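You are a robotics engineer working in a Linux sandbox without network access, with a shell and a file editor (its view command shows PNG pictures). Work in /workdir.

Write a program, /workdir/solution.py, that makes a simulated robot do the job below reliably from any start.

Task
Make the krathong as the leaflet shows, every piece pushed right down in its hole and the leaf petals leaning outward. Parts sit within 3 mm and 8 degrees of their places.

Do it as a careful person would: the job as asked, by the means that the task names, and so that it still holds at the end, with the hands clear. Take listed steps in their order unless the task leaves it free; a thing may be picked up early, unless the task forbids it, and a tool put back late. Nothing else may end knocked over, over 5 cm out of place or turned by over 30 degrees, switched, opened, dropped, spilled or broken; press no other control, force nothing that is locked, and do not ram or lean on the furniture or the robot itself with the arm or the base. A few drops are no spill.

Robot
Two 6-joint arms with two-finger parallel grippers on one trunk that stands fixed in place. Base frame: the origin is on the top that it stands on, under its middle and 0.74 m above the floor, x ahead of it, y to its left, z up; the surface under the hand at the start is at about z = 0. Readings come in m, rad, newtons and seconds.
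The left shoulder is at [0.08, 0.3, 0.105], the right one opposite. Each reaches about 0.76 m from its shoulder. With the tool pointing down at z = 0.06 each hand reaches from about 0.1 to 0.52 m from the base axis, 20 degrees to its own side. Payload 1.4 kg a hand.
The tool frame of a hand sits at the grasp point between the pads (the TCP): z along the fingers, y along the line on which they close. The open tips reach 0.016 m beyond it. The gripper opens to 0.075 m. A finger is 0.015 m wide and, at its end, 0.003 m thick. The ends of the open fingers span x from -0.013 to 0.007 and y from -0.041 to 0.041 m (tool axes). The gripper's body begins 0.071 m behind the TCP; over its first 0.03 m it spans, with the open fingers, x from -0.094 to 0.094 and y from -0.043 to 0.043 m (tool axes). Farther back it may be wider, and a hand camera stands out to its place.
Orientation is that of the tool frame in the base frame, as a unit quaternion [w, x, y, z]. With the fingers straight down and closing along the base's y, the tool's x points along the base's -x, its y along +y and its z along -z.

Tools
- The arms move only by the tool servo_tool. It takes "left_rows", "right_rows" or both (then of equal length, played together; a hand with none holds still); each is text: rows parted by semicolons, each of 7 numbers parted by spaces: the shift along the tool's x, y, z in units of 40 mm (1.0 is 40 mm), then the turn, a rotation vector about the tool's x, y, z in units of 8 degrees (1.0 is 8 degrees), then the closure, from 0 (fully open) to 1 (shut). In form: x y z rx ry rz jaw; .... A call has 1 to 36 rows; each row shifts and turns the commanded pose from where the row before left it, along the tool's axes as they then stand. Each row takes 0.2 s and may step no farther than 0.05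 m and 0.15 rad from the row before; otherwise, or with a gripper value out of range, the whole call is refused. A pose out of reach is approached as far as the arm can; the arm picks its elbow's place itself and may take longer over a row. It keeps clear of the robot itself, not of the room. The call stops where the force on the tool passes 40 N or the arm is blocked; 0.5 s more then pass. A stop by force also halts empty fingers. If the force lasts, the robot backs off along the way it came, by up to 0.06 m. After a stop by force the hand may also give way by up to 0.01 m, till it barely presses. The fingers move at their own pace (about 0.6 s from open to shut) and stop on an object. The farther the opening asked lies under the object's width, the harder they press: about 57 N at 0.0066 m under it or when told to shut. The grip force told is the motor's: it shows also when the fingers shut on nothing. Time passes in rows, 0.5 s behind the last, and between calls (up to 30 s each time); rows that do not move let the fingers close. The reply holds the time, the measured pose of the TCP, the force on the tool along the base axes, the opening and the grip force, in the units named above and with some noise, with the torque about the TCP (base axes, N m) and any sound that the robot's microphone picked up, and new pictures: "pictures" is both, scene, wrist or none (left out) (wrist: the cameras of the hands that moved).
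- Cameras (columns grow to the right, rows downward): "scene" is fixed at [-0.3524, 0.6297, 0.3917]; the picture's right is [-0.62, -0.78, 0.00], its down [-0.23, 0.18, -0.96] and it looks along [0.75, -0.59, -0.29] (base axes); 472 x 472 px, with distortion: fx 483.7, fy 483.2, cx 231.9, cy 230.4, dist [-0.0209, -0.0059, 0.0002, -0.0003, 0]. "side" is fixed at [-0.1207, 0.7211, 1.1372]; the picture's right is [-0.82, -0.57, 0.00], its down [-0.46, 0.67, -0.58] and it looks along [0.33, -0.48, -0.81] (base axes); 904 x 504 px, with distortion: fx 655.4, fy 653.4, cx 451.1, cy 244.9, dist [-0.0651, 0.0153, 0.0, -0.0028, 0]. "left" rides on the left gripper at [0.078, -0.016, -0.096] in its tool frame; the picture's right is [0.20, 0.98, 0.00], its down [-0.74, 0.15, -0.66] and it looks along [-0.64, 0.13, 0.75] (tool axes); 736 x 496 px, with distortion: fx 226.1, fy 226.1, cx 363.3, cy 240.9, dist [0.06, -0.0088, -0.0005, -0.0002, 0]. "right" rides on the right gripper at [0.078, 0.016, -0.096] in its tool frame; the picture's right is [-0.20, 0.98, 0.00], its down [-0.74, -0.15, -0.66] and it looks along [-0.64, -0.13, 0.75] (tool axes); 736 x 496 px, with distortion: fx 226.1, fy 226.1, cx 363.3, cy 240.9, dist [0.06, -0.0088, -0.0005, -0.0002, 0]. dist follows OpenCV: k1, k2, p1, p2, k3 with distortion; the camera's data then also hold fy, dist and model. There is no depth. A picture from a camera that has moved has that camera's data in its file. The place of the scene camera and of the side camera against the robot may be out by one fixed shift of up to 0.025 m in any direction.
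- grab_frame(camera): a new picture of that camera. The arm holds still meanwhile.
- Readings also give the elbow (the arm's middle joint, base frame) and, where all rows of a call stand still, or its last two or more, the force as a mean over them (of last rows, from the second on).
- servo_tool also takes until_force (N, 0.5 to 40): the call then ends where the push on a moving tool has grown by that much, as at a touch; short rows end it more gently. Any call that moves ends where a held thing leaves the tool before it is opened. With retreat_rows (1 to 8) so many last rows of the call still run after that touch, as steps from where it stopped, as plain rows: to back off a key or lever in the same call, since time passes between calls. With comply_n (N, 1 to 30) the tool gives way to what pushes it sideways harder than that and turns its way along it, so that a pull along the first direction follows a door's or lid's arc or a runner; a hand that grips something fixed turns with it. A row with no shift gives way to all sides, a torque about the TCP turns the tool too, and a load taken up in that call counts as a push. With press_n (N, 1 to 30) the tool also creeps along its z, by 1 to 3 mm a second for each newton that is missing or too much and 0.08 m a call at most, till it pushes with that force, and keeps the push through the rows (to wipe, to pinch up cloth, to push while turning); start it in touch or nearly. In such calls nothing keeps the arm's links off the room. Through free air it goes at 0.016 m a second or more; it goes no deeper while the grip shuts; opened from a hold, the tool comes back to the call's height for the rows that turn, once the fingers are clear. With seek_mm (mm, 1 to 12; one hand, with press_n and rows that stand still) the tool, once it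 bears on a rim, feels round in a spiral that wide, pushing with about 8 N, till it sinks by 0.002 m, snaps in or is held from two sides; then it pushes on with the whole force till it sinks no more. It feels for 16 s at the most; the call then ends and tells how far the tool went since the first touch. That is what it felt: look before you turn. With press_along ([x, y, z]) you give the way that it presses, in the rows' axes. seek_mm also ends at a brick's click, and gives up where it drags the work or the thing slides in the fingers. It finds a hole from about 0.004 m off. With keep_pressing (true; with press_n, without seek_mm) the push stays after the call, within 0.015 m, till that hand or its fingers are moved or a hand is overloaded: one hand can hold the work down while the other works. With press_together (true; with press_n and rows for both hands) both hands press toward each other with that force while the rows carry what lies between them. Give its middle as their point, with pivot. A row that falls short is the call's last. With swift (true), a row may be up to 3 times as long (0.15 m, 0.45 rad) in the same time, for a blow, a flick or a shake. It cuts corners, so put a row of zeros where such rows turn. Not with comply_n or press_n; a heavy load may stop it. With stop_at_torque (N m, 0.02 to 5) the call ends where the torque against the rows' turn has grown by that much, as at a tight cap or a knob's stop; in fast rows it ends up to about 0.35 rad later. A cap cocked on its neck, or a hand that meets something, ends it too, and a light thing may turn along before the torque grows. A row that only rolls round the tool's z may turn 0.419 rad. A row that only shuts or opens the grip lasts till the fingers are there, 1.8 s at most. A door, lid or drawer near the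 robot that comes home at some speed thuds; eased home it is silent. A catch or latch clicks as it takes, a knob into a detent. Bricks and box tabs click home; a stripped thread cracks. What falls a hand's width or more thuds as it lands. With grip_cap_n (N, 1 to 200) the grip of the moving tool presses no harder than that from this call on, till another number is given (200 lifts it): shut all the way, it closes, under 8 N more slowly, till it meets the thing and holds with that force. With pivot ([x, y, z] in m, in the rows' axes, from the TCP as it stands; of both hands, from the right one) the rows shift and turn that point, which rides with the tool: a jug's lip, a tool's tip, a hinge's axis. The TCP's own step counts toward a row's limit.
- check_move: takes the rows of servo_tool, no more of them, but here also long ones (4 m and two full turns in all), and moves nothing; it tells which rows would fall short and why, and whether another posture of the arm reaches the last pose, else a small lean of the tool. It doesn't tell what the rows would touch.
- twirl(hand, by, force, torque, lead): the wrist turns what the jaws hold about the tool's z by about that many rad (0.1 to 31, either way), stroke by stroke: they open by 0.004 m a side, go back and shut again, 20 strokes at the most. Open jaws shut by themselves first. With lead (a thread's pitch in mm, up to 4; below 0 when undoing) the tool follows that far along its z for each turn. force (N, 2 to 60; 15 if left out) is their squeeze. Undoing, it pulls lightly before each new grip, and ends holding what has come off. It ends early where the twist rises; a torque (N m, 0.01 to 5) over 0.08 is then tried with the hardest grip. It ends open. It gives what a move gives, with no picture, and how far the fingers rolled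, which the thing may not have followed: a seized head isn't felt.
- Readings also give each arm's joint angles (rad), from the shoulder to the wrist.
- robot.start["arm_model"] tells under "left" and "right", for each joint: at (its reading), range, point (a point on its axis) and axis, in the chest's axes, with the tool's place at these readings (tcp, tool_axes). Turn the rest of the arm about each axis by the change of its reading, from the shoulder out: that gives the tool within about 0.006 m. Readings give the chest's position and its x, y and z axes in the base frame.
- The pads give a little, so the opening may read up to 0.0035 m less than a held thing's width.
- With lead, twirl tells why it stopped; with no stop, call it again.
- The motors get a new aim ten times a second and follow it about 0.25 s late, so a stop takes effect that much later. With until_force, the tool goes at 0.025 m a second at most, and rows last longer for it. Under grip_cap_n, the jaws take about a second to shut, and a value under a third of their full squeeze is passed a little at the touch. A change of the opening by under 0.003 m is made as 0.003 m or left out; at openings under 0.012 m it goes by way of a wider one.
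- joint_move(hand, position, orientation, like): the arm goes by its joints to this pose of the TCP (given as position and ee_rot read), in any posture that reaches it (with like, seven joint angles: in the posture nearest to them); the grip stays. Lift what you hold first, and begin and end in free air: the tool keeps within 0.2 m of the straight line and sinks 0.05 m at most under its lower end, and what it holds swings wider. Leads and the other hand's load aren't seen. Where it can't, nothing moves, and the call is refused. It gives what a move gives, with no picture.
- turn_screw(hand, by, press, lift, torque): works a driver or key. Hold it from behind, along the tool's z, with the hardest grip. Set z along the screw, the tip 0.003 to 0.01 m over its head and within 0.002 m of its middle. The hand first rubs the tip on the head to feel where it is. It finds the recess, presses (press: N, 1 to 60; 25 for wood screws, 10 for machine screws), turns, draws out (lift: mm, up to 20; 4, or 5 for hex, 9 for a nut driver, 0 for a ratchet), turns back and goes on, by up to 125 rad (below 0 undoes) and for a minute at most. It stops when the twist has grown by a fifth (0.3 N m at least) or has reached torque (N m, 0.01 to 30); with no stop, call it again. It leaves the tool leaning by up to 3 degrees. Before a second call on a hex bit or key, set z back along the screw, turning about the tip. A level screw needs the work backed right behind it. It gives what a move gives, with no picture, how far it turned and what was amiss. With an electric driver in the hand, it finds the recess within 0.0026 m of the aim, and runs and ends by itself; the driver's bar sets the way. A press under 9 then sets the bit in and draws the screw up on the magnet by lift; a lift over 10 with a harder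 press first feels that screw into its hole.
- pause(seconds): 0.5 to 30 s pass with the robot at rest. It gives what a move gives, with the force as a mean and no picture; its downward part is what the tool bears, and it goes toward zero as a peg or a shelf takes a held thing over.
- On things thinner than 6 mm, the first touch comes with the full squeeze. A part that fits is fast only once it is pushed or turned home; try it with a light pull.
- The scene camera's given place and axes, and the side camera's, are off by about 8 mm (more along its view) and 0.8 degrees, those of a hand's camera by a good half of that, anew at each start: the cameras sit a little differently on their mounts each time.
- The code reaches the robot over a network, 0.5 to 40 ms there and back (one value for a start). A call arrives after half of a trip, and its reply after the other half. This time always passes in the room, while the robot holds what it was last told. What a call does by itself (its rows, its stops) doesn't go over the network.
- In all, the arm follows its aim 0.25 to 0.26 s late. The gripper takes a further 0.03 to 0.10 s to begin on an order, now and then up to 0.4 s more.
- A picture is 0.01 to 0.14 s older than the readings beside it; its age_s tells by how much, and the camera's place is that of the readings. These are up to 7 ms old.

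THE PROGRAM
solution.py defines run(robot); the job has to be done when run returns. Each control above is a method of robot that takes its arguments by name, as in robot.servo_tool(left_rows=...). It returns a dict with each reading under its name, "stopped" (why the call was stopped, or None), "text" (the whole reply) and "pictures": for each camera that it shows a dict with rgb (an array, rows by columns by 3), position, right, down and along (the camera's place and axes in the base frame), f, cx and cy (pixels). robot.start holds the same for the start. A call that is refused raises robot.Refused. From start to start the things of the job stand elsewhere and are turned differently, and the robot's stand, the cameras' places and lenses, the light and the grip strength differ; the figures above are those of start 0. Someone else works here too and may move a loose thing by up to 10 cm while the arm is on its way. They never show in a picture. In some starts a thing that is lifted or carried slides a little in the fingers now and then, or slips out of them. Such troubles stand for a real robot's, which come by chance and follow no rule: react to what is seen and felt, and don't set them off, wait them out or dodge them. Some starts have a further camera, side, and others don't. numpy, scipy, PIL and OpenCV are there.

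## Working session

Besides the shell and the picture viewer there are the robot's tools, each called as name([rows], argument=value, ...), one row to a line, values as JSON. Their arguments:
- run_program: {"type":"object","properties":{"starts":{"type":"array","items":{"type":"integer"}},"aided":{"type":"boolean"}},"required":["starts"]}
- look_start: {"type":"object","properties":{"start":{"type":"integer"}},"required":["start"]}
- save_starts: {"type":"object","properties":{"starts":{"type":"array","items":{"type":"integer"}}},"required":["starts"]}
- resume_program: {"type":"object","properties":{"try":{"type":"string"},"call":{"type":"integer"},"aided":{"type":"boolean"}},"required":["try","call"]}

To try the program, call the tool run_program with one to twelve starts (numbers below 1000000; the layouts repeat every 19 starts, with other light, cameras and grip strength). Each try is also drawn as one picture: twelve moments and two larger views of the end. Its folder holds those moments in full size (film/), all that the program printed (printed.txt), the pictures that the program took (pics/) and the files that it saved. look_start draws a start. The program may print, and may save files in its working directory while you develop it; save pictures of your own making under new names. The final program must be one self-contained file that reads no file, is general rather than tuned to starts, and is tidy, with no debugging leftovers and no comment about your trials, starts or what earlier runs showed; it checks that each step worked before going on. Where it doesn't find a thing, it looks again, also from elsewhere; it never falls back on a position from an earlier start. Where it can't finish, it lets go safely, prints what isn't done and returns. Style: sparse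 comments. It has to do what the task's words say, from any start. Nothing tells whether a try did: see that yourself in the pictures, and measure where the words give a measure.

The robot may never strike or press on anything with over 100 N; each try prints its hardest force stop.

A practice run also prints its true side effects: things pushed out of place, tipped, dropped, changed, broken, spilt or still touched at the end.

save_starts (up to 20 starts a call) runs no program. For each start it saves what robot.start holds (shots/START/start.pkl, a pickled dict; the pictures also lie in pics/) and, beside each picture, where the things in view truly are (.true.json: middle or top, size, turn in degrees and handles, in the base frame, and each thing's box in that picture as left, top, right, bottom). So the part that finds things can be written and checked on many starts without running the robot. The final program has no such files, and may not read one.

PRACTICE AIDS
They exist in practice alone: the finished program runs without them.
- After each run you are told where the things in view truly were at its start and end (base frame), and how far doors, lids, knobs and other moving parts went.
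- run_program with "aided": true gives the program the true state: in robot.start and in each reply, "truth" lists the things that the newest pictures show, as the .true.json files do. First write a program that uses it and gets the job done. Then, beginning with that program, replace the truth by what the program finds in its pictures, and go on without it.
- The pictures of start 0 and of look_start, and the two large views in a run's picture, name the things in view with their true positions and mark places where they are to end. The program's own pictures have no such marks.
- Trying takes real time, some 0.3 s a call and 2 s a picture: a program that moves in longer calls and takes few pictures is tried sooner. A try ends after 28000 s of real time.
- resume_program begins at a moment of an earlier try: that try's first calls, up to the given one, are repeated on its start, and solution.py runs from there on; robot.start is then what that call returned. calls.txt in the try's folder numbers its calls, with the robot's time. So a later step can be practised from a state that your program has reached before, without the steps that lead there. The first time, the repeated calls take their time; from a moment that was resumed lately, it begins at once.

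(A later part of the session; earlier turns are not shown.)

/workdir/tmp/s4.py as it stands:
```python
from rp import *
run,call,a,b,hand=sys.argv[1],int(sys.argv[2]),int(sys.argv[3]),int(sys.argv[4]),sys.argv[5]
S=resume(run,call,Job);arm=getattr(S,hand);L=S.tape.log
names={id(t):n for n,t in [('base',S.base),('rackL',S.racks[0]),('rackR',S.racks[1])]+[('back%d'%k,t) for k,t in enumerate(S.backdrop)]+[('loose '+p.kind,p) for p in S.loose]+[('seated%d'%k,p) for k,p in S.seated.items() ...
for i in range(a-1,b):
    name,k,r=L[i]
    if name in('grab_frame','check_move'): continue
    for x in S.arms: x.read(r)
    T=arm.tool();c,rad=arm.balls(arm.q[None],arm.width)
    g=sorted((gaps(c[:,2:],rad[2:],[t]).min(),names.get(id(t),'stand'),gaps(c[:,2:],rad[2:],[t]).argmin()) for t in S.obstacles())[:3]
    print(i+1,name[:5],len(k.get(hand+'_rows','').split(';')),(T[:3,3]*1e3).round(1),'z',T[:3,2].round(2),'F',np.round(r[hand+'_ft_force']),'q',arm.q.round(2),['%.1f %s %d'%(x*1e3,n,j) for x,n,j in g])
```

run_program(starts=[20,59,22,61,44,45,46,49,51,55,71,73])

```text
start 20: the program ran to its end; ended at 3200 s after 2317 calls; force stops 0; side effects: none; picture: runs/052_start20/film.png
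truly, at the start (base frame, m): krathong base middle [0.36, -0.003, 0.02], turned -92.0 degrees; marigold flower middle [0.331, -0.378, 0.032], turned -66.0 degrees; marigold flower middle [0.197, -0.337, 0.023], turned 154.0 degrees; marigold flower middle [0.27, -0.385, 0.035], turned -90.0 degrees; globe amaranth flower middle [0.325, -0.158, 0.031], turned -146.0 degrees; globe amaranth flower middle [0.402, -0.448, 0.031], turned 93.0 degrees; globe amaranth flower middle [0.397, -0.266, 0.031], turned 49.0 degrees; folded leaf petal middle [0.213, 0.393, 0.014], turned 148.0 degrees; folded leaf petal middle [0.228, 0.296, 0.016], turned 40.0 degrees; folded leaf petal middle [0.277, 0.21, 0.056], turned -90.0 degrees; folded leaf petal middle [0.371, 0.452, 0.014], turned -59.0 degrees; folded leaf petal middle [0.394, 0.293, 0.016], turned -21.0 degrees; folded leaf petal middle [0.381, 0.139, 0.014], turned 149.0 degrees; folded leaf petal middle [0.481, 0.447, 0.016], turned -130.0 degrees; folded leaf petal middle [0.481, 0.303, 0.016], turned 4.0 degrees; folded leaf petal middle [0.441, 0.215, 0.033], turned 92.0 degrees
truly, at the end (base frame, m): krathong base middle [0.303, -0.042, 0.02], turned -94.0 degrees; marigold flower middle [0.331, -0.002, 0.046], turned -112.0 degrees; marigold flower middle [0.254, -0.039, 0.046], turned 7.0 degrees; marigold flower middle [0.325, -0.087, 0.046], turned 128.0 degrees; globe amaranth flower middle [0.273, -0.087, 0.045], turned -126.0 degrees; globe amaranth flower middle [0.357, -0.046, 0.045], turned 83.0 degrees; globe amaranth flower middle [0.28, 0.006, 0.045], turned 85.0 degrees; folded leaf petal middle [0.223, -0.006, 0.067], turned 66.0 degrees; folded leaf petal middle [0.218, -0.066, 0.067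], turned 106.0 degrees; folded leaf petal middle [0.312, -0.13, 0.067], turned -174.0 degrees; folded leaf petal middle [0.325, 0.043, 0.067], turned -14.0 degrees; folded leaf petal middle [0.254, -0.115, 0.067], turned 146.0 degrees; folded leaf petal middle [0.367, -0.104, 0.067], turned -134.0 degrees; folded leaf petal middle [0.375, 0.009, 0.067], turned -54.0 degrees; folded leaf petal middle [0.392, -0.049, 0.067], turned -94.0 degrees; folded leaf petal middle [0.265, 0.037, 0.067], turned 26.0 degrees
The krathong is made.

start 59: the program ran to its end; ended at 2465 s after 1758 calls; force stops 0; side effects: none; picture: runs/052_start59/film.png
truly, at the start (base frame, m): krathong base middle [0.357, -0.113, 0.02], turned 82.0 degrees; marigold flower middle [0.472, -0.661, 0.019], turned 8.0 degrees; marigold flower middle [0.193, -0.48, 0.023], turned 39.0 degrees; marigold flower middle [0.183, -0.411, 0.023], turned -55.0 degrees; globe amaranth flower middle [0.343, -0.278, 0.031], turned 127.0 degrees; globe amaranth flower middle [0.288, -0.289, 0.031], turned -99.0 degrees; globe amaranth flower middle [0.318, -0.415, 0.031], turned 135.0 degrees; folded leaf petal middle [0.155, 0.261, 0.004], turned 23.0 degrees; folded leaf petal middle [0.18, 0.191, 0.006], turned -2.0 degrees; folded leaf petal middle [0.254, 0.04, 0.014], turned 120.0 degrees; folded leaf petal middle [0.3, 0.255, 0.027], turned 101.0 degrees; folded leaf petal middle [0.362, 0.195, 0.056], turned -90.0 degrees; folded leaf petal middle [0.386, 0.032, 0.012], turned -47.0 degrees; folded leaf petal middle [0.385, 0.269, 0.027], turned 92.0 degrees; folded leaf petal middle [0.447, 0.195, 0.056], turned -90.0 degrees; folded leaf petal middle [0.472, 0.07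, 0.028], turned -98.0 degrees
truly, at the end (base frame, m): krathong base middle [0.358, -0.113, 0.02], turned 82.0 degrees; marigold flower middle [0.406, -0.12, 0.046], turned -77.0 degrees; marigold flower middle [0.339, -0.068, 0.046], turned 122.0 degrees; marigold flower middle [0.327, -0.152, 0.046], turned -26.0 degrees; globe amaranth flower middle [0.378, -0.163, 0.045], turned -33.0 degrees; globe amaranth flower middle [0.304, -0.106, 0.045], turned 30.0 degrees; globe amaranth flower middle [0.391, -0.07, 0.045], turned 163.0 degrees; folded leaf petal middle [0.436, -0.154, 0.067], turned -118.0 degrees; folded leaf petal middle [0.444, -0.094, 0.067], turned -78.0 degrees; folded leaf petal middle [0.412, -0.043, 0.067], turned -38.0 degrees; folded leaf petal middle [0.298, -0.048, 0.067], turned 42.0 degrees; folded leaf petal middle [0.391, -0.195, 0.067], turned -158.0 degrees; folded leaf petal middle [0.331, -0.197, 0.067], turned 162.0 degrees; folded leaf petal middle [0.354, -0.025, 0.067], turned 2.0 degrees; folded leaf petal middle [0.27, -0.101, 0.067], turned 82.0 degrees; folded leaf petal middle [0.283, -0.16, 0.067], turned 122.0 degrees
The krathong is made.

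start 22: the program ran to its end; ended at 3128 s after 2203 calls; force stops 0; side effects: none; picture: runs/052_start22/film.png
truly, at the start (base frame, m): krathong base middle [0.232, -0.065, 0.02], turned 66.0 degrees; marigold flower middle [0.34, -0.334, 0.023], turned 54.0 degrees; marigold flower middle [0.176, -0.365, 0.028], turned -94.0 degrees; marigold flower middle [0.15, -0.437, 0.023], turned 73.0 degrees; globe amaranth flower middle [0.339, -0.233, 0.031], turned 174.0 degrees; globe amaranth flower middle [0.345, -0.485, 0.031], turned 32.0 degrees; globe amaranth flower middle [0.242, -0.293, 0.031], turned 170.0 degrees; folded leaf petal middle [0.131, 0.362, 0.004], turned 26.0 degrees; folded leaf petal middle [0.177, 0.234, 0.016], turned 159.0 degrees; folded leaf petal middle [0.195, 0.084, 0.012], turned 48.0 degrees; folded leaf petal middle [0.353, 0.291, 0.023], turned -151.0 degrees; folded leaf petal middle [0.25, 0.233, 0.027], turned 90.0 degrees; folded leaf petal middle [0.287, 0.059, 0.008], turned 161.0 degrees; folded leaf petal middle [0.332, 0.26, 0.028], turned 102.0 degrees; folded leaf petal middle [0.43, 0.237, 0.016], turned -10.0 degrees; folded leaf petal middle [0.421, 0.164, 0.026], turned -98.0 degrees
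truly, at the end (base frame, m): krathong base middle [0.232, -0.065, 0.02], turned 66.0 degrees; marigold flower middle [0.277, -0.085, 0.046], turned -7.0 degrees; marigold flower middle [0.227, -0.017, 0.046], turned -112.0 degrees; marigold flower middle [0.193, -0.094, 0.046], turned -97.0 degrees; globe amaranth flower middle [0.183, -0.044, 0.045], turned -97.0 degrees; globe amaranth flower middle [0.276, -0.033, 0.045], turned 38.0 degrees; globe amaranth flower middle [0.238, -0.119, 0.045], turned -36.0 degrees; folded leaf petal middle [0.296, -0.126, 0.067], turned -134.0 degrees; folded leaf petal middle [0.147, -0.09, 0.067], turned 106.0 degrees; folded leaf petal middle [0.32, -0.071, 0.067], turned -94.0 degrees; folded leaf petal middle [0.183, -0.139, 0.067], turned 147.0 degrees; folded leaf petal middle [0.303, -0.013, 0.067], turned -53.0 degrees; folded leaf petal middle [0.242, -0.153, 0.067], turned -174.0 degrees; folded leaf petal middle [0.151, -0.03, 0.067], turned 66.0 degrees; folded leaf petal middle [0.193, 0.014, 0.067], turned 26.0 degrees; folded leaf petal middle [0.253, 0.021, 0.067], turned -14.0 degrees
The krathong is made.

start 61: the program ran to its end; ended at 2806 s after 1979 calls; force stops 0; side effects: none; picture: runs/052_start61/film.png
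truly, at the start (base frame, m): krathong base middle [0.314, -0.085, 0.02], turned -97.0 degrees; marigold flower middle [0.244, -0.293, 0.032], turned -139.0 degrees; marigold flower middle [0.158, -0.348, 0.023], turned 136.0 degrees; marigold flower middle [0.194, -0.444, 0.032], turned -72.0 degrees; globe amaranth flower middle [0.423, -0.257, 0.031], turned 10.0 degrees; globe amaranth flower middle [0.407, -0.478, 0.033], turned -170.0 degrees; globe amaranth flower middle [0.259, -0.418, 0.031], turned 94.0 degrees; folded leaf petal middle [0.141, 0.351, 0.009], turned 79.0 degrees; folded leaf petal middle [0.227, 0.245, 0.056], turned -90.0 degrees; folded leaf petal middle [0.174, 0.082, 0.012], turned 46.0 degrees; folded leaf petal middle [0.312, 0.33, 0.056], turned -90.0 degrees; folded leaf petal middle [0.267, 0.234, 0.013], turned -150.0 degrees; folded leaf petal middle [0.312, 0.16, 0.056], turned -90.0 degrees; folded leaf petal middle [0.385, 0.299, 0.033], turned -122.0 degrees; folded leaf petal middle [0.438, 0.232, 0.016], turned 162.0 degrees; folded leaf petal middle [0.317, 0.09, 0.011], turned 64.0 degrees
truly, at the end (base frame, m): krathong base middle [0.314, -0.085, 0.02], turned -97.0 degrees; marigold flower middle [0.333, -0.13, 0.046], turned -69.0 degrees; marigold flower middle [0.343, -0.046, 0.046], turned -132.0 degrees; marigold flower middle [0.265, -0.079, 0.046], turned 27.0 degrees; globe amaranth flower middle [0.293, -0.036, 0.045], turned 63.0 degrees; globe amaranth flower middle [0.368, -0.092, 0.045], turned -116.0 degrees; globe amaranth flower middle [0.282, -0.128, 0.045], turned -173.0 degrees; folded leaf petal middle [0.375, -0.15, 0.067], turned -138.0 degrees; folded leaf petal middle [0.34, -0.001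, 0.067], turned -17.0 degrees; folded leaf petal middle [0.235, -0.045, 0.067], turned 63.0 degrees; folded leaf petal middle [0.228, -0.105, 0.067], turned 103.0 degrees; folded leaf petal middle [0.388, -0.037, 0.067], turned -56.0 degrees; folded leaf petal middle [0.279, -0.004, 0.067], turned 23.0 degrees; folded leaf petal middle [0.402, -0.096, 0.067], turned -97.0 degrees; folded leaf petal middle [0.261, -0.156, 0.067], turned 143.0 degrees; folded leaf petal middle [0.319, -0.173, 0.067], turned -177.0 degrees
The krathong is made.

start 44: the program ran to its end; ended at 2496 s after 1777 calls; force stops 0; side effects: none; picture: runs/052_start44/film.png
truly, at the start (base frame, m): krathong base middle [0.357, 0.042, 0.02], turned -88.0 degrees; marigold flower middle [0.402, -0.391, 0.032], turned -142.0 degrees; marigold flower middle [0.195, -0.242, 0.023], turned 2.0 degrees; marigold flower middle [0.195, -0.335, 0.023], turned -112.0 degrees; globe amaranth flower middle [0.447, -0.094, 0.022], turned 131.0 degrees; globe amaranth flower middle [0.317, -0.247, 0.031], turned 127.0 degrees; globe amaranth flower middle [0.411, -0.335, 0.031], turned 176.0 degrees; folded leaf petal middle [0.204, 0.421, 0.011], turned 113.0 degrees; folded leaf petal middle [0.207, 0.329, 0.012], turned 81.0 degrees; folded leaf petal middle [0.24, 0.212, 0.024], turned -81.0 degrees; folded leaf petal middle [0.362, 0.43, 0.056], turned -90.0 degrees; folded leaf petal middle [0.362, 0.345, 0.056], turned -90.0 degrees; folded leaf petal middle [0.353, 0.2, 0.023], turned -17.0 degrees; folded leaf petal middle [0.509, 0.488, 0.009], turned -36.0 degrees; folded leaf petal middle [0.481, 0.313, 0.016], turned -12.0 degrees; folded leaf petal middle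 [0.404, 0.155, 0.025], turned 139.0 degrees
truly, at the end (base frame, m): krathong base middle [0.357, 0.042, 0.02], turned -88.0 degrees; marigold flower middle [0.382, 0.0, 0.046], turned -106.0 degrees; marigold flower middle [0.38, 0.085, 0.046], turned 55.0 degrees; marigold flower middle [0.308, 0.04, 0.046], turned 171.0 degrees; globe amaranth flower middle [0.328, 0.088, 0.045], turned 150.0 degrees; globe amaranth flower middle [0.331, -0.006, 0.045], turned -108.0 degrees; globe amaranth flower middle [0.411, 0.043, 0.045], turned 178.0 degrees; folded leaf petal middle [0.273, 0.07, 0.067], turned 72.0 degrees; folded leaf petal middle [0.315, -0.036, 0.067], turned 152.0 degrees; folded leaf petal middle [0.374, -0.045, 0.067], turned -168.0 degrees; folded leaf petal middle [0.274, 0.009, 0.067], turned 112.0 degrees; folded leaf petal middle [0.445, 0.044, 0.067], turned -88.0 degrees; folded leaf petal middle [0.426, -0.013, 0.067], turned -128.0 degrees; folded leaf petal middle [0.423, 0.1, 0.067], turned -48.0 degrees; folded leaf petal middle [0.37, 0.129, 0.067], turned -8.0 degrees; folded leaf petal middle [0.31, 0.117, 0.067], turned 32.0 degrees
The krathong is made.

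start 45: the program ran to its end; ended at 2728 s after 2023 calls; force stops 0; side effects: none; picture: runs/052_start45/film.png
truly, at the start (base frame, m): krathong base middle [0.27, -0.04, 0.02], turned -179.0 degrees; marigold flower middle [0.296, -0.251, 0.032], turned -176.0 degrees; marigold flower middle [0.195, -0.379, 0.023], turned 157.0 degrees; marigold flower middle [0.27, -0.435, 0.035], turned -90.0 degrees; globe amaranth flower middle [0.385, -0.255, 0.031], turned 127.0 degrees; globe amaranth flower middle [0.383, -0.415, 0.031], turned -65.0 degrees; globe amaranth flower middle [0.294, -0.314, 0.031], turned 115.0 degrees; folded leaf petal middle [0.212, 0.298, 0.014], turned -168.0 degrees; folded leaf petal middle [0.204, 0.214, 0.012], turned -138.0 degrees; folded leaf petal middle [0.277, 0.16, 0.056], turned -90.0 degrees; folded leaf petal middle [0.403, 0.238, 0.016], turned -148.0 degrees; folded leaf petal middle [0.391, 0.208, 0.016], turned -165.0 degrees; folded leaf petal middle [0.423, 0.098, 0.016], turned 92.0 degrees; folded leaf petal middle [0.475, 0.376, 0.013], turned -176.0 degrees; folded leaf petal middle [0.518, 0.261, 0.007], turned -31.0 degrees; folded leaf petal middle [0.481, 0.167, 0.02], turned 112.0 degrees
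truly, at the end (base frame, m): krathong base middle [0.27, -0.04, 0.02], turned -179.0 degrees; marigold flower middle [0.313, -0.064, 0.046], turned 116.0 degrees; marigold flower middle [0.228, -0.065, 0.046], turned 167.0 degrees; marigold flower middle [0.269, 0.009, 0.046], turned 27.0 degrees; globe amaranth flower middle [0.223, -0.014, 0.045], turned -171.0 degrees; globe amaranth flower middle [0.316, -0.012, 0.045], turned 48.0 degrees; globe amaranth flower middle [0.271, -0.094, 0.045], turned -124.0 degrees; folded leaf petal middle [0.238, 0.043, 0.067], turned 21.0 degrees; folded leaf petal middle [0.271, -0.128, 0.067], turned -179.0 degrees; folded leaf petal middle [0.357, -0.054, 0.067], turned -99.0 degrees; folded leaf petal middle [0.327, -0.107, 0.067], turned -139.0 degrees; folded leaf petal middle [0.346, 0.005, 0.067], turned -59.0 degrees; folded leaf petal middle [0.299, 0.043, 0.067], turned -19.0 degrees; folded leaf petal middle [0.193, 0.003, 0.067], turned 60.0 degrees; folded leaf petal middle [0.183, -0.057, 0.067], turned 102.0 degrees; folded leaf petal middle [0.214, -0.108, 0.067], turned 141.0 degrees
The krathong is made.

start 46: the program ran to its end; ended at 2918 s after 2357 calls; force stops 0; side effects: none; picture: runs/052_start46/film.png
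truly, at the start (base frame, m): krathong base middle [0.309, -0.119, 0.02], turned 84.0 degrees; marigold flower middle [0.4, -0.366, 0.027], turned -91.0 degrees; marigold flower middle [0.173, -0.435, 0.023], turned -43.0 degrees; marigold flower middle [0.235, -0.449, 0.032], turned -97.0 degrees; globe amaranth flower middle [0.375, -0.28, 0.031], turned 35.0 degrees; globe amaranth flower middle [0.399, -0.424, 0.031], turned 171.0 degrees; globe amaranth flower middle [0.35, -0.652, 0.01], turned -53.0 degrees; folded leaf petal middle [0.219, 0.297, 0.016], turned -13.0 degrees; folded leaf petal middle [0.233, 0.249, 0.013], turned -12.0 degrees; folded leaf petal middle [0.277, 0.11, 0.056], turned -90.0 degrees; folded leaf petal middle [0.341, 0.357, 0.009], turned -58.0 degrees; folded leaf petal middle [0.362, 0.195, 0.056], turned -90.0 degrees; folded leaf petal middle [0.366, 0.038, 0.014], turned 77.0 degrees; folded leaf petal middle [0.416, 0.29, 0.029], turned -92.0 degrees; folded leaf petal middle [0.502, 0.151, 0.013], turned -7.0 degrees; folded leaf petal middle [0.437, 0.11, 0.033], turned -93.0 degrees
truly, at the end (base frame, m): krathong base middle [0.309, -0.119, 0.02], turned 84.0 degrees; marigold flower middle [0.359, -0.125, 0.046], turned -39.0 degrees; marigold flower middle [0.281, -0.159, 0.046], turned 158.0 degrees; marigold flower middle [0.289, -0.075, 0.046], turned -31.0 degrees; globe amaranth flower middle [0.256, -0.114, 0.045], turned 39.0 degrees; globe amaranth flower middle [0.332, -0.169, 0.045], turned -137.0 degrees; globe amaranth flower middle [0.341, -0.076, 0.045], turned 54.0 degrees; folded leaf petal middle [0.248, -0.056, 0.067], turned 44.0 degrees; folded leaf petal middle [0.389, -0.158, 0.067],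 turned -115.0 degrees; folded leaf petal middle [0.303, -0.031, 0.067], turned 4.0 degrees; folded leaf petal middle [0.361, -0.048, 0.067], turned -36.0 degrees; folded leaf petal middle [0.346, -0.2, 0.067], turned -156.0 degrees; folded leaf petal middle [0.286, -0.205, 0.067], turned 164.0 degrees; folded leaf petal middle [0.395, -0.098, 0.067], turned -77.0 degrees; folded leaf petal middle [0.236, -0.169, 0.067], turned 124.0 degrees; folded leaf petal middle [0.222, -0.111, 0.067], turned 85.0 degrees
The krathong is made.

start 49: the program ran to its end; ended at 2552 s after 1809 calls; force stops 0; side effects: none; picture: runs/052_start49/film.png
truly, at the start (base frame, m): krathong base middle [0.276, -0.087, 0.02], turned 83.0 degrees; marigold flower middle [0.242, -0.51, 0.023], turned -111.0 degrees; marigold flower middle [0.152, -0.399, 0.023], turned 144.0 degrees; marigold flower middle [0.221, -0.434, 0.035], turned -90.0 degrees; globe amaranth flower middle [0.333, -0.265, 0.031], turned -59.0 degrees; globe amaranth flower middle [0.269, -0.325, 0.022], turned 104.0 degrees; globe amaranth flower middle [0.283, -0.294, 0.031], turned -70.0 degrees; folded leaf petal middle [0.184, 0.249, 0.013], turned -179.0 degrees; folded leaf petal middle [0.134, 0.244, 0.004], turned -3.0 degrees; folded leaf petal middle [0.182, 0.063, 0.004], turned 111.0 degrees; folded leaf petal middle [0.312, 0.33, 0.056], turned -90.0 degrees; folded leaf petal middle [0.312, 0.245, 0.056], turned -90.0 degrees; folded leaf petal middle [0.368, 0.075, 0.004], turned -82.0 degrees; folded leaf petal middle [0.431, 0.354, 0.013], turned -180.0 degrees; folded leaf petal middle [0.375, 0.236, 0.032], turned -90.0 degrees; folded leaf petal middle [0.397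, 0.16, 0.056], turned -90.0 degrees
truly, at the end (base frame, m): krathong base middle [0.276, -0.087, 0.02], turned 83.0 degrees; marigold flower middle [0.325, -0.093, 0.046], turned -3.0 degrees; marigold flower middle [0.247, -0.126, 0.046], turned 157.0 degrees; marigold flower middle [0.257, -0.042, 0.046], turned -18.0 degrees; globe amaranth flower middle [0.298, -0.137, 0.045], turned 50.0 degrees; globe amaranth flower middle [0.309, -0.044, 0.045], turned -128.0 degrees; globe amaranth flower middle [0.223, -0.081, 0.045], turned -5.0 degrees; folded leaf petal middle [0.312, -0.168, 0.067], turned -156.0 degrees; folded leaf petal middle [0.363, -0.067, 0.067], turned -77.0 degrees; folded leaf petal middle [0.203, -0.136, 0.067], turned 123.0 degrees; folded leaf petal middle [0.355, -0.127, 0.067], turned -116.0 degrees; folded leaf petal middle [0.33, -0.016, 0.067], turned -37.0 degrees; folded leaf petal middle [0.272, 0.001, 0.067], turned 2.0 degrees; folded leaf petal middle [0.216, -0.023, 0.067], turned 43.0 degrees; folded leaf petal middle [0.251, -0.172, 0.067], turned 163.0 degrees; folded leaf petal middle [0.189, -0.077, 0.067], turned 84.0 degrees
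The krathong is made.

start 51: the program ran to its end; ended at 4522 s after 3245 calls; force stops 0; side effects: none; picture: runs/052_start51/film.png
truly, at the start (base frame, m): krathong base middle [0.339, -0.04, 0.02], turned -97.0 degrees; marigold flower middle [0.239, -0.201, 0.023], turned 77.0 degrees; marigold flower middle [0.191, -0.355, 0.032], turned 69.0 degrees; marigold flower middle [0.171, -0.444, 0.032], turned -141.0 degrees; globe amaranth flower middle [0.33, -0.244, 0.031], turned 78.0 degrees; globe amaranth flower middle [0.342, -0.324, 0.031], turned -107.0 degrees; globe amaranth flower middle [0.345, -0.402, 0.031], turned 149.0 degrees; folded leaf petal middle [0.246, 0.416, 0.008], turned -34.0 degrees; folded leaf petal middle [0.217, 0.235, 0.056], turned -92.0 degrees; folded leaf petal middle [0.216, 0.062, 0.004], turned -72.0 degrees; folded leaf petal middle [0.333, 0.275, 0.013], turned 148.0 degrees; folded leaf petal middle [0.337, 0.208, 0.013], turned 168.0 degrees; folded leaf petal middle [0.296, 0.071, 0.007], turned 98.0 degrees; folded leaf petal middle [0.437, 0.359, 0.013], turned 21.0 degrees; folded leaf petal middle [0.433, 0.228, 0.016], turned -105.0 degrees; folded leaf petal middle [0.438, 0.099, 0.01], turned -152.0 degrees
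truly, at the end (base frame, m): krathong base middle [0.34, -0.043, 0.02], turned -97.0 degrees; marigold flower middle [0.358, -0.088, 0.046], turned -116.0 degrees; marigold flower middle [0.369, -0.003, 0.046], turned -143.0 degrees; marigold flower middle [0.291, -0.036, 0.046], turned -138.0 degrees; globe amaranth flower middle [0.307, -0.085, 0.045], turned 167.0 degrees; globe amaranth flower middle [0.319, 0.008, 0.045], turned -38.0 degrees; globe amaranth flower middle [0.393, -0.049, 0.045], turned 100.0 degrees; folded leaf petal middle [0.399, -0.108, 0.067], turned -138.0 degrees; folded leaf petal middle [0.366, 0.042, 0.067], turned -17.0 degrees; folded leaf petal middle [0.261, -0.002, 0.067], turned 63.0 degrees; folded leaf petal middle [0.306, 0.039, 0.067], turned 23.0 degrees; folded leaf petal middle [0.286, -0.113, 0.067], turned 142.0 degrees; folded leaf petal middle [0.414, 0.005, 0.067], turned -58.0 degrees; folded leaf petal middle [0.427, -0.054, 0.067], turned -98.0 degrees; folded leaf petal middle [0.253, -0.061, 0.067], turned 103.0 degrees; folded leaf petal middle [0.344, -0.131, 0.067], turned -177.0 degrees
The krathong is made.

start 55: the program ran to its end; ended at 2841 s after 2077 calls; force stops 0; side effects: none; picture: runs/052_start55/film.png
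truly, at the start (base frame, m): krathong base middle [0.277, 0.036, 0.02], turned -94.0 degrees; marigold flower middle [0.243, -0.114, 0.032], turned -157.0 degrees; marigold flower middle [0.138, -0.241, 0.023], turned -173.0 degrees; marigold flower middle [0.154, -0.333, 0.023], turned -41.0 degrees; globe amaranth flower middle [0.416, -0.016, 0.01], turned 135.0 degrees; globe amaranth flower middle [0.288, -0.4, 0.031], turned 143.0 degrees; globe amaranth flower middle [0.411, -0.386, 0.031], turned -1.0 degrees; folded leaf petal middle [0.191, 0.418, 0.024], turned -103.0 degrees; folded leaf petal middle [0.227, 0.345, 0.056], turned -90.0 degrees; folded leaf petal middle [0.182, 0.273, 0.021], turned -74.0 degrees; folded leaf petal middle [0.335, 0.419, 0.026], turned -90.0 degrees; folded leaf petal middle [0.35, 0.342, 0.016], turned 0.0 degrees; folded leaf petal middle [0.251, 0.155, 0.004], turned 132.0 degrees; folded leaf petal middle [0.37, 0.499, 0.018], turned 24.0 degrees; folded leaf petal middle [0.449, 0.331, 0.014], turned 162.0 degrees; folded leaf petal middle [0.398, 0.261, 0.056], turned -88.0 degrees
truly, at the end (base frame, m): krathong base middle [0.278, 0.036, 0.02], turned -94.0 degrees; marigold flower middle [0.305, 0.077, 0.046], turned -81.0 degrees; marigold flower middle [0.299, -0.008, 0.046], turned -9.0 degrees; marigold flower middle [0.228, 0.039, 0.046], turned 172.0 degrees; globe amaranth flower middle [0.331, 0.032, 0.045], turned 3.0 degrees; globe amaranth flower middle [0.247, -0.009, 0.045], turned -110.0 degrees; globe amaranth flower middle [0.254, 0.084, 0.045], turned 47.0 degrees; folded leaf petal middle [0.341, -0.025, 0.067], turned -134.0 degrees; folded leaf petal middle [0.299, 0.122, 0.067],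 turned -14.0 degrees; folded leaf petal middle [0.228, -0.038, 0.067], turned 146.0 degrees; folded leaf petal middle [0.349, 0.088, 0.067], turned -54.0 degrees; folded leaf petal middle [0.287, -0.052, 0.067], turned -174.0 degrees; folded leaf petal middle [0.366, 0.03, 0.067], turned -93.0 degrees; folded leaf petal middle [0.197, 0.071, 0.067], turned 66.0 degrees; folded leaf petal middle [0.239, 0.115, 0.067], turned 26.0 degrees; folded leaf petal middle [0.192, 0.011, 0.067], turned 106.0 degrees
The krathong is made.

start 71: the program ran to its end; ended at 2771 s after 2022 calls; force stops 0; side effects: none; picture: runs/052_start71/film.png
truly, at the start (base frame, m): krathong base middle [0.335, 0.081, 0.02], turned 101.0 degrees; marigold flower middle [0.388, -0.145, 0.032], turned -69.0 degrees; marigold flower middle [0.27, -0.205, 0.035], turned -90.0 degrees; marigold flower middle [0.123, -0.267, 0.014], turned 127.0 degrees; globe amaranth flower middle [0.374, -0.081, 0.031], turned 169.0 degrees; globe amaranth flower middle [0.472, -0.269, 0.031], turned -6.0 degrees; globe amaranth flower middle [0.389, -0.195, 0.019], turned 44.0 degrees; folded leaf petal middle [0.208, 0.526, 0.013], turned -8.0 degrees; folded leaf petal middle [0.134, 0.417, 0.004], turned 80.0 degrees; folded leaf petal middle [0.262, 0.238, 0.013], turned -159.0 degrees; folded leaf petal middle [0.41, 0.46, 0.027], turned -90.0 degrees; folded leaf petal middle [0.362, 0.395, 0.056], turned -90.0 degrees; folded leaf petal middle [0.362, 0.31, 0.056], turned -90.0 degrees; folded leaf petal middle [0.435, 0.549, 0.015], turned 81.0 degrees; folded leaf petal middle [0.447, 0.395, 0.056], turned -90.0 degrees; folded leaf petal middle [0.447, 0.31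, 0.056], turned -90.0 degrees
truly, at the end (base frame, m): krathong base middle [0.335, 0.081, 0.02], turned 101.0 degrees; marigold flower middle [0.304, 0.118, 0.046], turned -9.0 degrees; marigold flower middle [0.319, 0.035, 0.046], turned -120.0 degrees; marigold flower middle [0.384, 0.09, 0.046], turned 152.0 degrees; globe amaranth flower middle [0.283, 0.071, 0.045], turned 166.0 degrees; globe amaranth flower middle [0.371, 0.04, 0.045], turned 65.0 degrees; globe amaranth flower middle [0.354, 0.132, 0.045], turned 67.0 degrees; folded leaf petal middle [0.249, 0.065, 0.067], turned 101.0 degrees; folded leaf petal middle [0.259, 0.124, 0.067], turned 60.0 degrees; folded leaf petal middle [0.305, 0.164, 0.067], turned 20.0 degrees; folded leaf petal middle [0.423, 0.066, 0.067], turned -99.0 degrees; folded leaf petal middle [0.337, -0.008, 0.067], turned -179.0 degrees; folded leaf petal middle [0.412, 0.126, 0.067], turned -59.0 degrees; folded leaf petal middle [0.365, 0.164, 0.067], turned -19.0 degrees; folded leaf petal middle [0.28, 0.013, 0.067], turned 141.0 degrees; folded leaf petal middle [0.393, 0.014, 0.067], turned -139.0 degrees
The krathong is made.

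start 73: the program ran to its end; ended at 3315 s after 2361 calls; force stops 0; side effects: none; picture: runs/052_start73/film.png
truly, at the start (base frame, m): krathong base middle [0.315, -0.129, 0.02], turned -1.0 degrees; marigold flower middle [0.365, -0.536, 0.032], turned -15.0 degrees; marigold flower middle [0.114, -0.439, 0.023], turned -45.0 degrees; marigold flower middle [0.135, -0.507, 0.014], turned -164.0 degrees; globe amaranth flower middle [0.46, -0.164, 0.022], turned -117.0 degrees; globe amaranth flower middle [0.397, -0.436, 0.031], turned -162.0 degrees; globe amaranth flower middle [0.462, -0.545, 0.031], turned -8.0 degrees; folded leaf petal middle [0.226, 0.311, 0.02], turned -67.0 degrees; folded leaf petal middle [0.184, 0.145, 0.005], turned 165.0 degrees; folded leaf petal middle [0.273, 0.107, 0.056], turned -90.0 degrees; folded leaf petal middle [0.384, 0.334, 0.016], turned -158.0 degrees; folded leaf petal middle [0.368, 0.215, 0.032], turned 90.0 degrees; folded leaf petal middle [0.338, 0.042, 0.019], turned 158.0 degrees; folded leaf petal middle [0.507, 0.309, 0.01], turned -83.0 degrees; folded leaf petal middle [0.443, 0.192, 0.056], turned -90.0 degrees; folded leaf petal middle [0.446, -0.004, 0.004], turned -172.0 degrees
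truly, at the end (base frame, m): krathong base middle [0.315, -0.129, 0.02], turned -1.0 degrees; marigold flower middle [0.358, -0.105, 0.046], turned 116.0 degrees; marigold flower middle [0.314, -0.178, 0.046], turned 170.0 degrees; marigold flower middle [0.273, -0.104, 0.046], turned 35.0 degrees; globe amaranth flower middle [0.268, -0.156, 0.045], turned -81.0 degrees; globe amaranth flower middle [0.361, -0.157, 0.045], turned 58.0 degrees; globe amaranth flower middle [0.316, -0.075, 0.045], turned 18.0 degrees; folded leaf petal middle [0.391, -0.174, 0.067], turned -121.0 degrees; folded leaf petal middle [0.316, -0.041, 0.067], turned -1.0 degrees; folded leaf petal middle [0.402, -0.115, 0.067], turned -81.0 degrees; folded leaf petal middle [0.373, -0.062, 0.067], turned -41.0 degrees; folded leaf petal middle [0.259, -0.061, 0.067], turned 39.0 degrees; folded leaf petal middle [0.344, -0.213, 0.067], turned -161.0 degrees; folded leaf petal middle [0.284, -0.212, 0.067], turned 160.0 degrees; folded leaf petal middle [0.228, -0.113, 0.067], turned 79.0 degrees; folded leaf petal middle [0.238, -0.173, 0.067], turned 119.0 degrees
The krathong is made.
```

```bash
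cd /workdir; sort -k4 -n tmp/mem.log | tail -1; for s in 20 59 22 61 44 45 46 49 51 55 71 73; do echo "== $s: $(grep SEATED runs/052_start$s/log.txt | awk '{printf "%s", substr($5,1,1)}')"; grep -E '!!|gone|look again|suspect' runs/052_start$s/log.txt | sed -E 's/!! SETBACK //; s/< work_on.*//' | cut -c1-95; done
```

```text
00:35:41 Mem: 3984 3104 255 13 920 880
== 20: mmmaaapppppppppciii
169   gone 0 sh0.08/213
169 the base or a rack has been moved 
173 == look again (459 s, cpu 59, 310 MB)
225   gone 0 sh0.17/2346
273 the marigold has turned in the fingers 
== 59: mmmaaapppppppppciii
243 the marigold is not where it was 
766 the petal is not where it was 
1455 stopped in row 17 (left hand): the arm was blocked (hand on something outside); the comman
== 22: mmmaaapppppppppciii
381 the amaranth is not where it was 
1469 the petal is not where it was 
1581 row 5 (row 5: the arm would meet the robot's body; short by 0.004 m and 0.0 rad; another p
1758 row 6, 7, 8, 9, 10 (row 6: the arm would meet the robot's body; short by 0.003 m and 0.0 r
1958 the incense is not where it was 
== 61: mmmaaapppppppppciii
463 the amaranth has turned in the fingers 
521 the amaranth has left the fingers 
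== 44: mmmaaapppppppppciii
223 the marigold has turned in the fingers 
== 45: mmmaaapppppppppciii
1538 the petal is not where it was 
== 46: mmmaaapppppppppciii
== 49: mmmaaapppppppppciii
== 51: mmmaaapppppppppciii
223 the marigold is not where it was 
366 the marigold has left the fingers 
412 row 2 (row 2: the arm would meet the robot's body; short by 0.003 m and 0.0 rad; another po
437 row 3 (row 3: the arm would meet the robot's body; short by 0.004 m and 0.0 rad; no clear p
1471 the petal is not where it was 
1849 the petal has left the fingers 
1894 the petal has left the fingers 
2169 the petal is not where it was 
2463 == look again (5888 s, cpu 554, 311 MB)
2681 the petal has left the fingers 
2723 the petal has left the fingers 
== 55: mmmaaapppppppppciii
140 the marigold is not where it was 
367 the fingers missed the marigold 
394 the marigold is not where it was 
616 row 10, 11, 12 (row 10: the arm would meet the other arm; short by 0.009 m and 0.07 rad; an
1108 the petal has turned in the fingers 
== 71: mmmaaapppppppppciii
538 no clear way for the right arm 
546 no clear way for the right arm 
746 stopped in row 16 (left hand): the held thing left the tool; the commanded pose is now the 
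1368 the petal has left the fingers 
1714 the incense has turned in the fingers 
== 73: mmmaaapppppppppciii
156 the fingers missed the marigold 
426 == look again (1087 s, cpu 91, 295 MB)
648 the amaranth is not where it was 
757 the fingers missed the amaranth 
```

```bash
cd /workdir && p(){ echo "== $1"; awk -v a=$2 -v b=$3 '$1>=a && $1<=b' runs/052_start$1/log.txt | cut -c1-$4; }; p 20 130 175 150; p 59 1440 1462 230; p 71 515 570 130; p 71 735 760 200; echo; grep -E '==|!!|SEATED|lean now' runs/052_start51/log.txt | awk '$1>=1780 && $1<=2900' | sed -E 's/\([0-9]+ s.*//; s/< work_on//' | cut -c1-110
```

```text
== 20
145   closer [ 0.19 -0.34  0.02] () [('mar', '0.90', 0), ('mar', '0.62', 0)]
146 == mapped {'marigold': 0, 'amaranth': 0, 'petal': 0, 'candle': 0, 'incense': 0} (372 s, cpu 51, 310 MB)
146 == pick marigold [ 0.19 -0.34  0.02] tilt 0 by right  lean -11 risk 0.2 cost 0.5 (397 s, cpu 56, 310 MB)
150   fix mar q0.63 moved [-1.3 -0.4 0.0|-0.1 -0.2 -0.0] dr 1.2 sh0.78/113
155   fix mar q0.64 moved [-0.0 0.4 -0.0|-0.6 -1.4 0.3] dr 0.4 sh0.74/91
162   closed marigold True s46.9/0.1 s34.2/1.0 s34.2/1.4
165   fix mar q0.64 moved [-0.6 0.1 -0.2|-1.0 1.7 -0.3] dr 0.0 w34.2 f1.5 l-9 
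166 == set marigold in 1 by right lean -9 (438 s, cpu 58, 310 MB)
169   gone 0 sh0.08/213
169 !! SETBACK the base or a rack has been moved < work_on carry_on set_in set_in check_hold check_hold fix fix
172   fix mar q0.63 moved [0.0 0.1 0.1|-0.1 0.1 0.2] dr 0.0 w34.2 f1.3 l-9 sh0.08/213
173 == look again (459 s, cpu 59, 310 MB)
== 59
1442   fix pet q0.77 moved [-0.1 1.2 -1.3|5.6 0.2 0.9] dr 0.4 0.4 w41.8 f2.8 l21 
1446   fix pet q0.78 moved [-0.1 -0.2 -0.4|-0.4 0.0 0.3] dr 0.8 0.8 w41.8 f2.5 l21 
1446   lean now 21 hold 3.5
1447 == set petal in 6 by left lean 21 (3594 s, cpu 273, 297 MB)
1452   fix pet q0.81 moved [0.0 -0.0 -0.2|-0.2 -0.1 0.2] dr 1.1 hole 28.5|1.0 tip [-3.   2.9 11.8] s0.10 w41.8 f2.5 l21 sh0.77/53,0.93/213
1455 !! SETBACK stopped in row 17 (left hand): the arm was blocked (hand on something outside); the commanded pose is now the measured one < work_on carry_on set_in set_in locate watch run_through play
1458   fix pet q0.78 moved [-0.1 -0.1 -0.2|-0.2 0.1 0.2] dr 0.0 w41.8 f2.8 l20 
1458   call 1454 right stopped in row 17 (left hand): the arm was blocked (hand on something outside); the comman [ 1.05  0.02  1.31  1.04  1.96 -0.16] [-0. -0. -0.]
1458   call 1455 joint_move right
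1459 == set petal in 6 by left lean 20 (3620 s, cpu 275, 297 MB)
== 71
517   fix ama q0.79 moved [-0.6 0.5 0.0|-0.0 -0.1 -0.3] dr 2.2 sh0.82/233
520   fix ama q0.73 moved [-0.1 0.0 0.0|0.1 -0.1 -0.2] dr 0.2 sh0.74/225
530   closed amaranth True s35.5/0.0 s32.5/0.0 s35.5/0.0 s32.5/0.1 s22.8/1.2 s22.8/1.8
533   fix ama q0.76 moved [-0.2 -0.3 0.4|0.6 0.3 -0.2] dr 0.0 w22.8 f1.2 l40 
534 == upright amaranth by right lean 40 swing 24 cost 1.3 at [ 0.33 -0.12  0.1 ] (1333 s, cpu 118, 292 MB)
538 !! SETBACK no clear way for the right arm < work_on carry_on upright upright travel
541   fix ama q0.76 moved [-0.1 0.1 0.2|0.7 0.1 -0.1] dr 0.0 w22.8 f1.6 l39 
542 == upright amaranth by right lean 39 swing 23 cost 1.3 at [ 0.29 -0.26  0.11] (1378 s, cpu 129, 292 MB)
546 !! SETBACK no clear way for the right arm < work_on carry_on upright upright travel
549   fix ama q0.76 moved [-0.0 0.1 0.1|0.5 0.1 -0.1] dr 0.0 w22.8 f1.8 l39 
550 == upright amaranth by right lean 39 swing 23 cost 1.4 at [ 0.18 -0.05  0.1 ] (1418 s, cpu 138, 292 MB)
557   fix ama q0.81 moved [0.2 -0.3 0.1|-1.5 -0.8 -0.2] dr 0.4 0.4 w22.8 f1.5 l40 
563   fix ama q0.80 moved [0.1 -0.1 -0.1|-0.3 -0.4 -0.2] dr 0.6 0.6 w22.8 f1.5 l40 
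569   fix ama q0.54 moved [0.3 2.6 0.3|8.8 -0.1 -0.8] dr 0.4 0.4 w22.6 f1.3 l7 
== 71
735   fix pet q0.58 moved [-0.0 -0.1 -0.0|0.1 0.1 -0.2] dr 0.7 0.3 hole 22.6|0.2 tip [1.8 0.9 6.1] s0.15 w46.2 f1.7 l-19 sh0.85/172,0.91/104
743   fix pet q0.43 moved [0.1 -0.4 -1.0|-0.6 -0.1 -0.3] dr 0.3 0.3 hole 10.8|0.7 tip [-0.4 -0.2 -5.6] s0.27 w46.2 f2.4 l-20 sh0.84/129,0.90/103
746 !! SETBACK stopped in row 16 (left hand): the held thing left the tool; the commanded pose is now the measured one < work_on carry_on set_in set_in slide play
749   fix pet q0.55 moved [-0.2 0.8 -3.0|-0.8 -0.1 0.3] dr 0.0 w46.2 f1.9 l-20 
749   call 745 left stopped in row 16 (left hand): the held thing left the tool; the commanded pose is now the [0.62 0.43 1.5  0.85 1.76 0.52] [1. 0. 1.]
749   call 746 joint_move left
750 == set petal in 8 by left lean -20 (2048 s, cpu 183, 292 MB)
755   fix pet q0.60 moved [-0.1 0.4 -0.4|0.0 -0.0 -0.0] dr 1.3 hole 26.6|0.8 tip [-0.4 -2.1 10.1] s0.38 w46.2 f2.3 l-20 sh0.91/74,0.00/0
759   fix pet q0.61 moved [0.1 -0.9 0.7|-0.1 -0.1 -0.2] dr 1.1 1.4 hole 28.1|0.6 tip [-0.5 -3.6 11.5] s0.18 w46.2 f1.8 l-20 sh0.91/188,0.77/28

1812 ++ SEATED 6 petal
1819 == pick petal [0.35 0.27 0.01] tilt 77 by left  lean 53 risk 2.9 cost 7.8 
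1849 !! SETBACK the petal has left the fingers  pick pick check_hold check_hold
1866 == pick petal [0.34 0.27 0.01] tilt 77 by left  lean 62 risk 3.6 cost 8.6 
1894 !! SETBACK the petal has left the fingers  pick pick check_hold check_hold
1909 == pick petal [0.34 0.28 0.01] tilt 77 by left  lean 51 risk 4.4 cost 9.2 
1933 == lay down petal by left 
1971 == pick petal [ 0.13 -0.03  0.  ] tilt 77 by left  lean 33 risk 0.6 cost 5.2 
1997 == upright petal by left lean 32 swing 64 cost 2.3 at [0.43 0.25 0.21] 
2055   lean now -29 hold 11.6
2055 == set petal in 9 by left lean -29 
2093 ++ SEATED 9 petal
2098 == shove [0.3  0.06 0.01] by right to [0.38 0.08] cost 16.4 
2162 == pick petal [0.35 0.07 0.01] tilt 82 by left  lean 88 risk 3.3 cost 12.3 
2169 !! SETBACK the petal is not where it was  pick pick refit
2196 == shove [0.35 0.2  0.01] by left to [0.36 0.4 ] cost 2.9 
2275 == pick petal [0.36 0.37 0.01] tilt 66 by left  lean 25 risk 0.6 cost 4.8 
2303 == upright petal by left lean 27 swing 11 cost 0.9 at [0.23 0.1  0.1 ] 
2346   lean now 17 hold 4.9
2347 == set petal in 12 by left lean 17 
2381 ++ SEATED 12 petal
2386 == shove [0.33 0.06 0.01] by right to [0.38 0.08] cost 16.6 
2463 == look again 
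2542 == shove [0.34 0.07 0.01] by right to [0.4  0.07] cost 16.6 
2605 == shove [0.36 0.07 0.01] by left to [0.42 0.07] cost 16.6 
2656 == pick petal [0.38 0.06 0.01] tilt 82 by left  lean 82 risk 6.5 cost 12.9 
2681 !! SETBACK the petal has left the fingers  pick pick check_hold check_hold
2698 == pick petal [0.39 0.06 0.01] tilt 83 by left  lean 75 risk 4.2 cost 10.6 
2723 !! SETBACK the petal has left the fingers  pick pick check_hold check_hold
2740 == pick petal [0.39 0.06 0.01] tilt 83 by left  lean 72 risk 4.7 cost 11.1 
2772 == lay down petal by left 
2817 == pick petal [ 0.14 -0.02  0.  ] tilt 77 by right  lean -84 risk 0.6 cost 5.8 
2841 == upright petal by right lean -76 swing -52 cost 2.0 at [0.18 0.02 0.12] 
2899   lean now -25 hold 6.1
2899 == set petal in 7 by right lean -25 
```

```bash
cd /workdir/tmp && python s4.py 052_start20 $(ls ../runs/052_start20/states | head -1 | sed 's/^0*//; s/.pkl//') 135 169 right | cut -c1-200 | tail -12; ls ../runs/052_start59/states | awk -F. '$1>1400 && $1<1470'
```

```text
147 servo 1 [ 285.9 -340.   104.8] z [ 0.02 -0.63 -0.78] F [-0. -1. -0.] q [ 0.11 -0.13  2.07  1.28  2.22  1.72] ['35.0 back0 0', '35.0 back1 0', '35.0 back2 0']
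149 servo 8 [ 190.7 -323.1   77.7] z [ 0.01 -0.2  -0.98] F [0. 0. 1.] q [-0.24 -0.52  2.37  1.23  1.75  1.17] ['26.9 loose marigold 17', '35.0 back0 0', '35.0 back1 0']
152 servo 12 [ 189.8 -330.3   50.5] z [ 0.01 -0.2  -0.98] F [-0. -0. -1.] q [-0.3  -0.51  2.47  1.11  1.75  1.15] ['8.1 loose marigold 19', '24.8 rackR 19', '33.1 back0 19']
154 servo 9 [ 190.4 -330.2   51.4] z [ 0.02 -0.21 -0.98] F [-0.  0.  1.] q [-0.29 -0.51  2.47  1.11  1.75  1.15] ['9.1 loose marigold 16', '25.9 rackR 19', '34.2 back0 19']
157 servo 10 [ 190.  -331.4   40.8] z [ 0.01 -0.2  -0.98] F [ 0. -0.  1.] q [-0.3  -0.5   2.51  1.06  1.75  1.14] ['6.8 loose marigold 21', '15.3 rackR 19', '23.6 back0 19']
159 servo 10 [ 190.5 -331.8   36.8] z [ 0.01 -0.2  -0.98] F [ 0. -1.  0.] q [-0.3  -0.5   2.52  1.04  1.75  1.14] ['7.3 loose marigold 27', '11.2 rackR 19', '19.5 back0 19']
160 servo 1 [ 190.7 -331.9   36.8] z [ 0.01 -0.2  -0.98] F [-1. -0. -1.] q [-0.3  -0.49  2.52  1.04  1.75  1.14] ['3.7 loose marigold 27', '11.3 rackR 19', '19.6 back0 19']
161 servo 1 [ 190.9 -331.5   36.8] z [ 0.01 -0.21 -0.98] F [0. 0. 0.] q [-0.3  -0.5   2.52  1.04  1.75  1.14] ['-2.1 loose marigold 26', '11.4 rackR 19', '19.7 back0 19']
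162 servo 1 [ 190.9 -331.5   36.8] z [ 0.01 -0.21 -0.98] F [-0.  0. -0.] q [-0.3  -0.5   2.52  1.04  1.75  1.14] ['-2.1 loose marigold 26', '11.4 rackR 19', '19.7 back0 19']
164 servo 7 [ 192.2 -330.9   66.5] z [ 0.01 -0.2  -0.98] F [ 1.  0. -0.] q [-0.29 -0.51  2.41  1.17  1.75  1.15] ['11.1 loose marigold 19', '35.0 back0 0', '35.0 back1 0']
166 servo 1 [ 192.  -330.6   67.2] z [ 0.01 -0.2  -0.98] F [-0.  0. -0.] q [-0.29 -0.51  2.41  1.17  1.75  1.15] ['11.6 loose marigold 19', '35.0 back0 0', '35.0 back1 0']
168 servo 32 [302.   -4.2  90.7] z [ 0.06  0.16 -0.99] F [2. 1. 0.] q [ 0.87  0.43  1.4   1.13  1.48 -0.38] ['33.8 base 19', '35.0 back0 0', '35.0 back1 0']
1415.pkl
1447.pkl
1459.pkl
```

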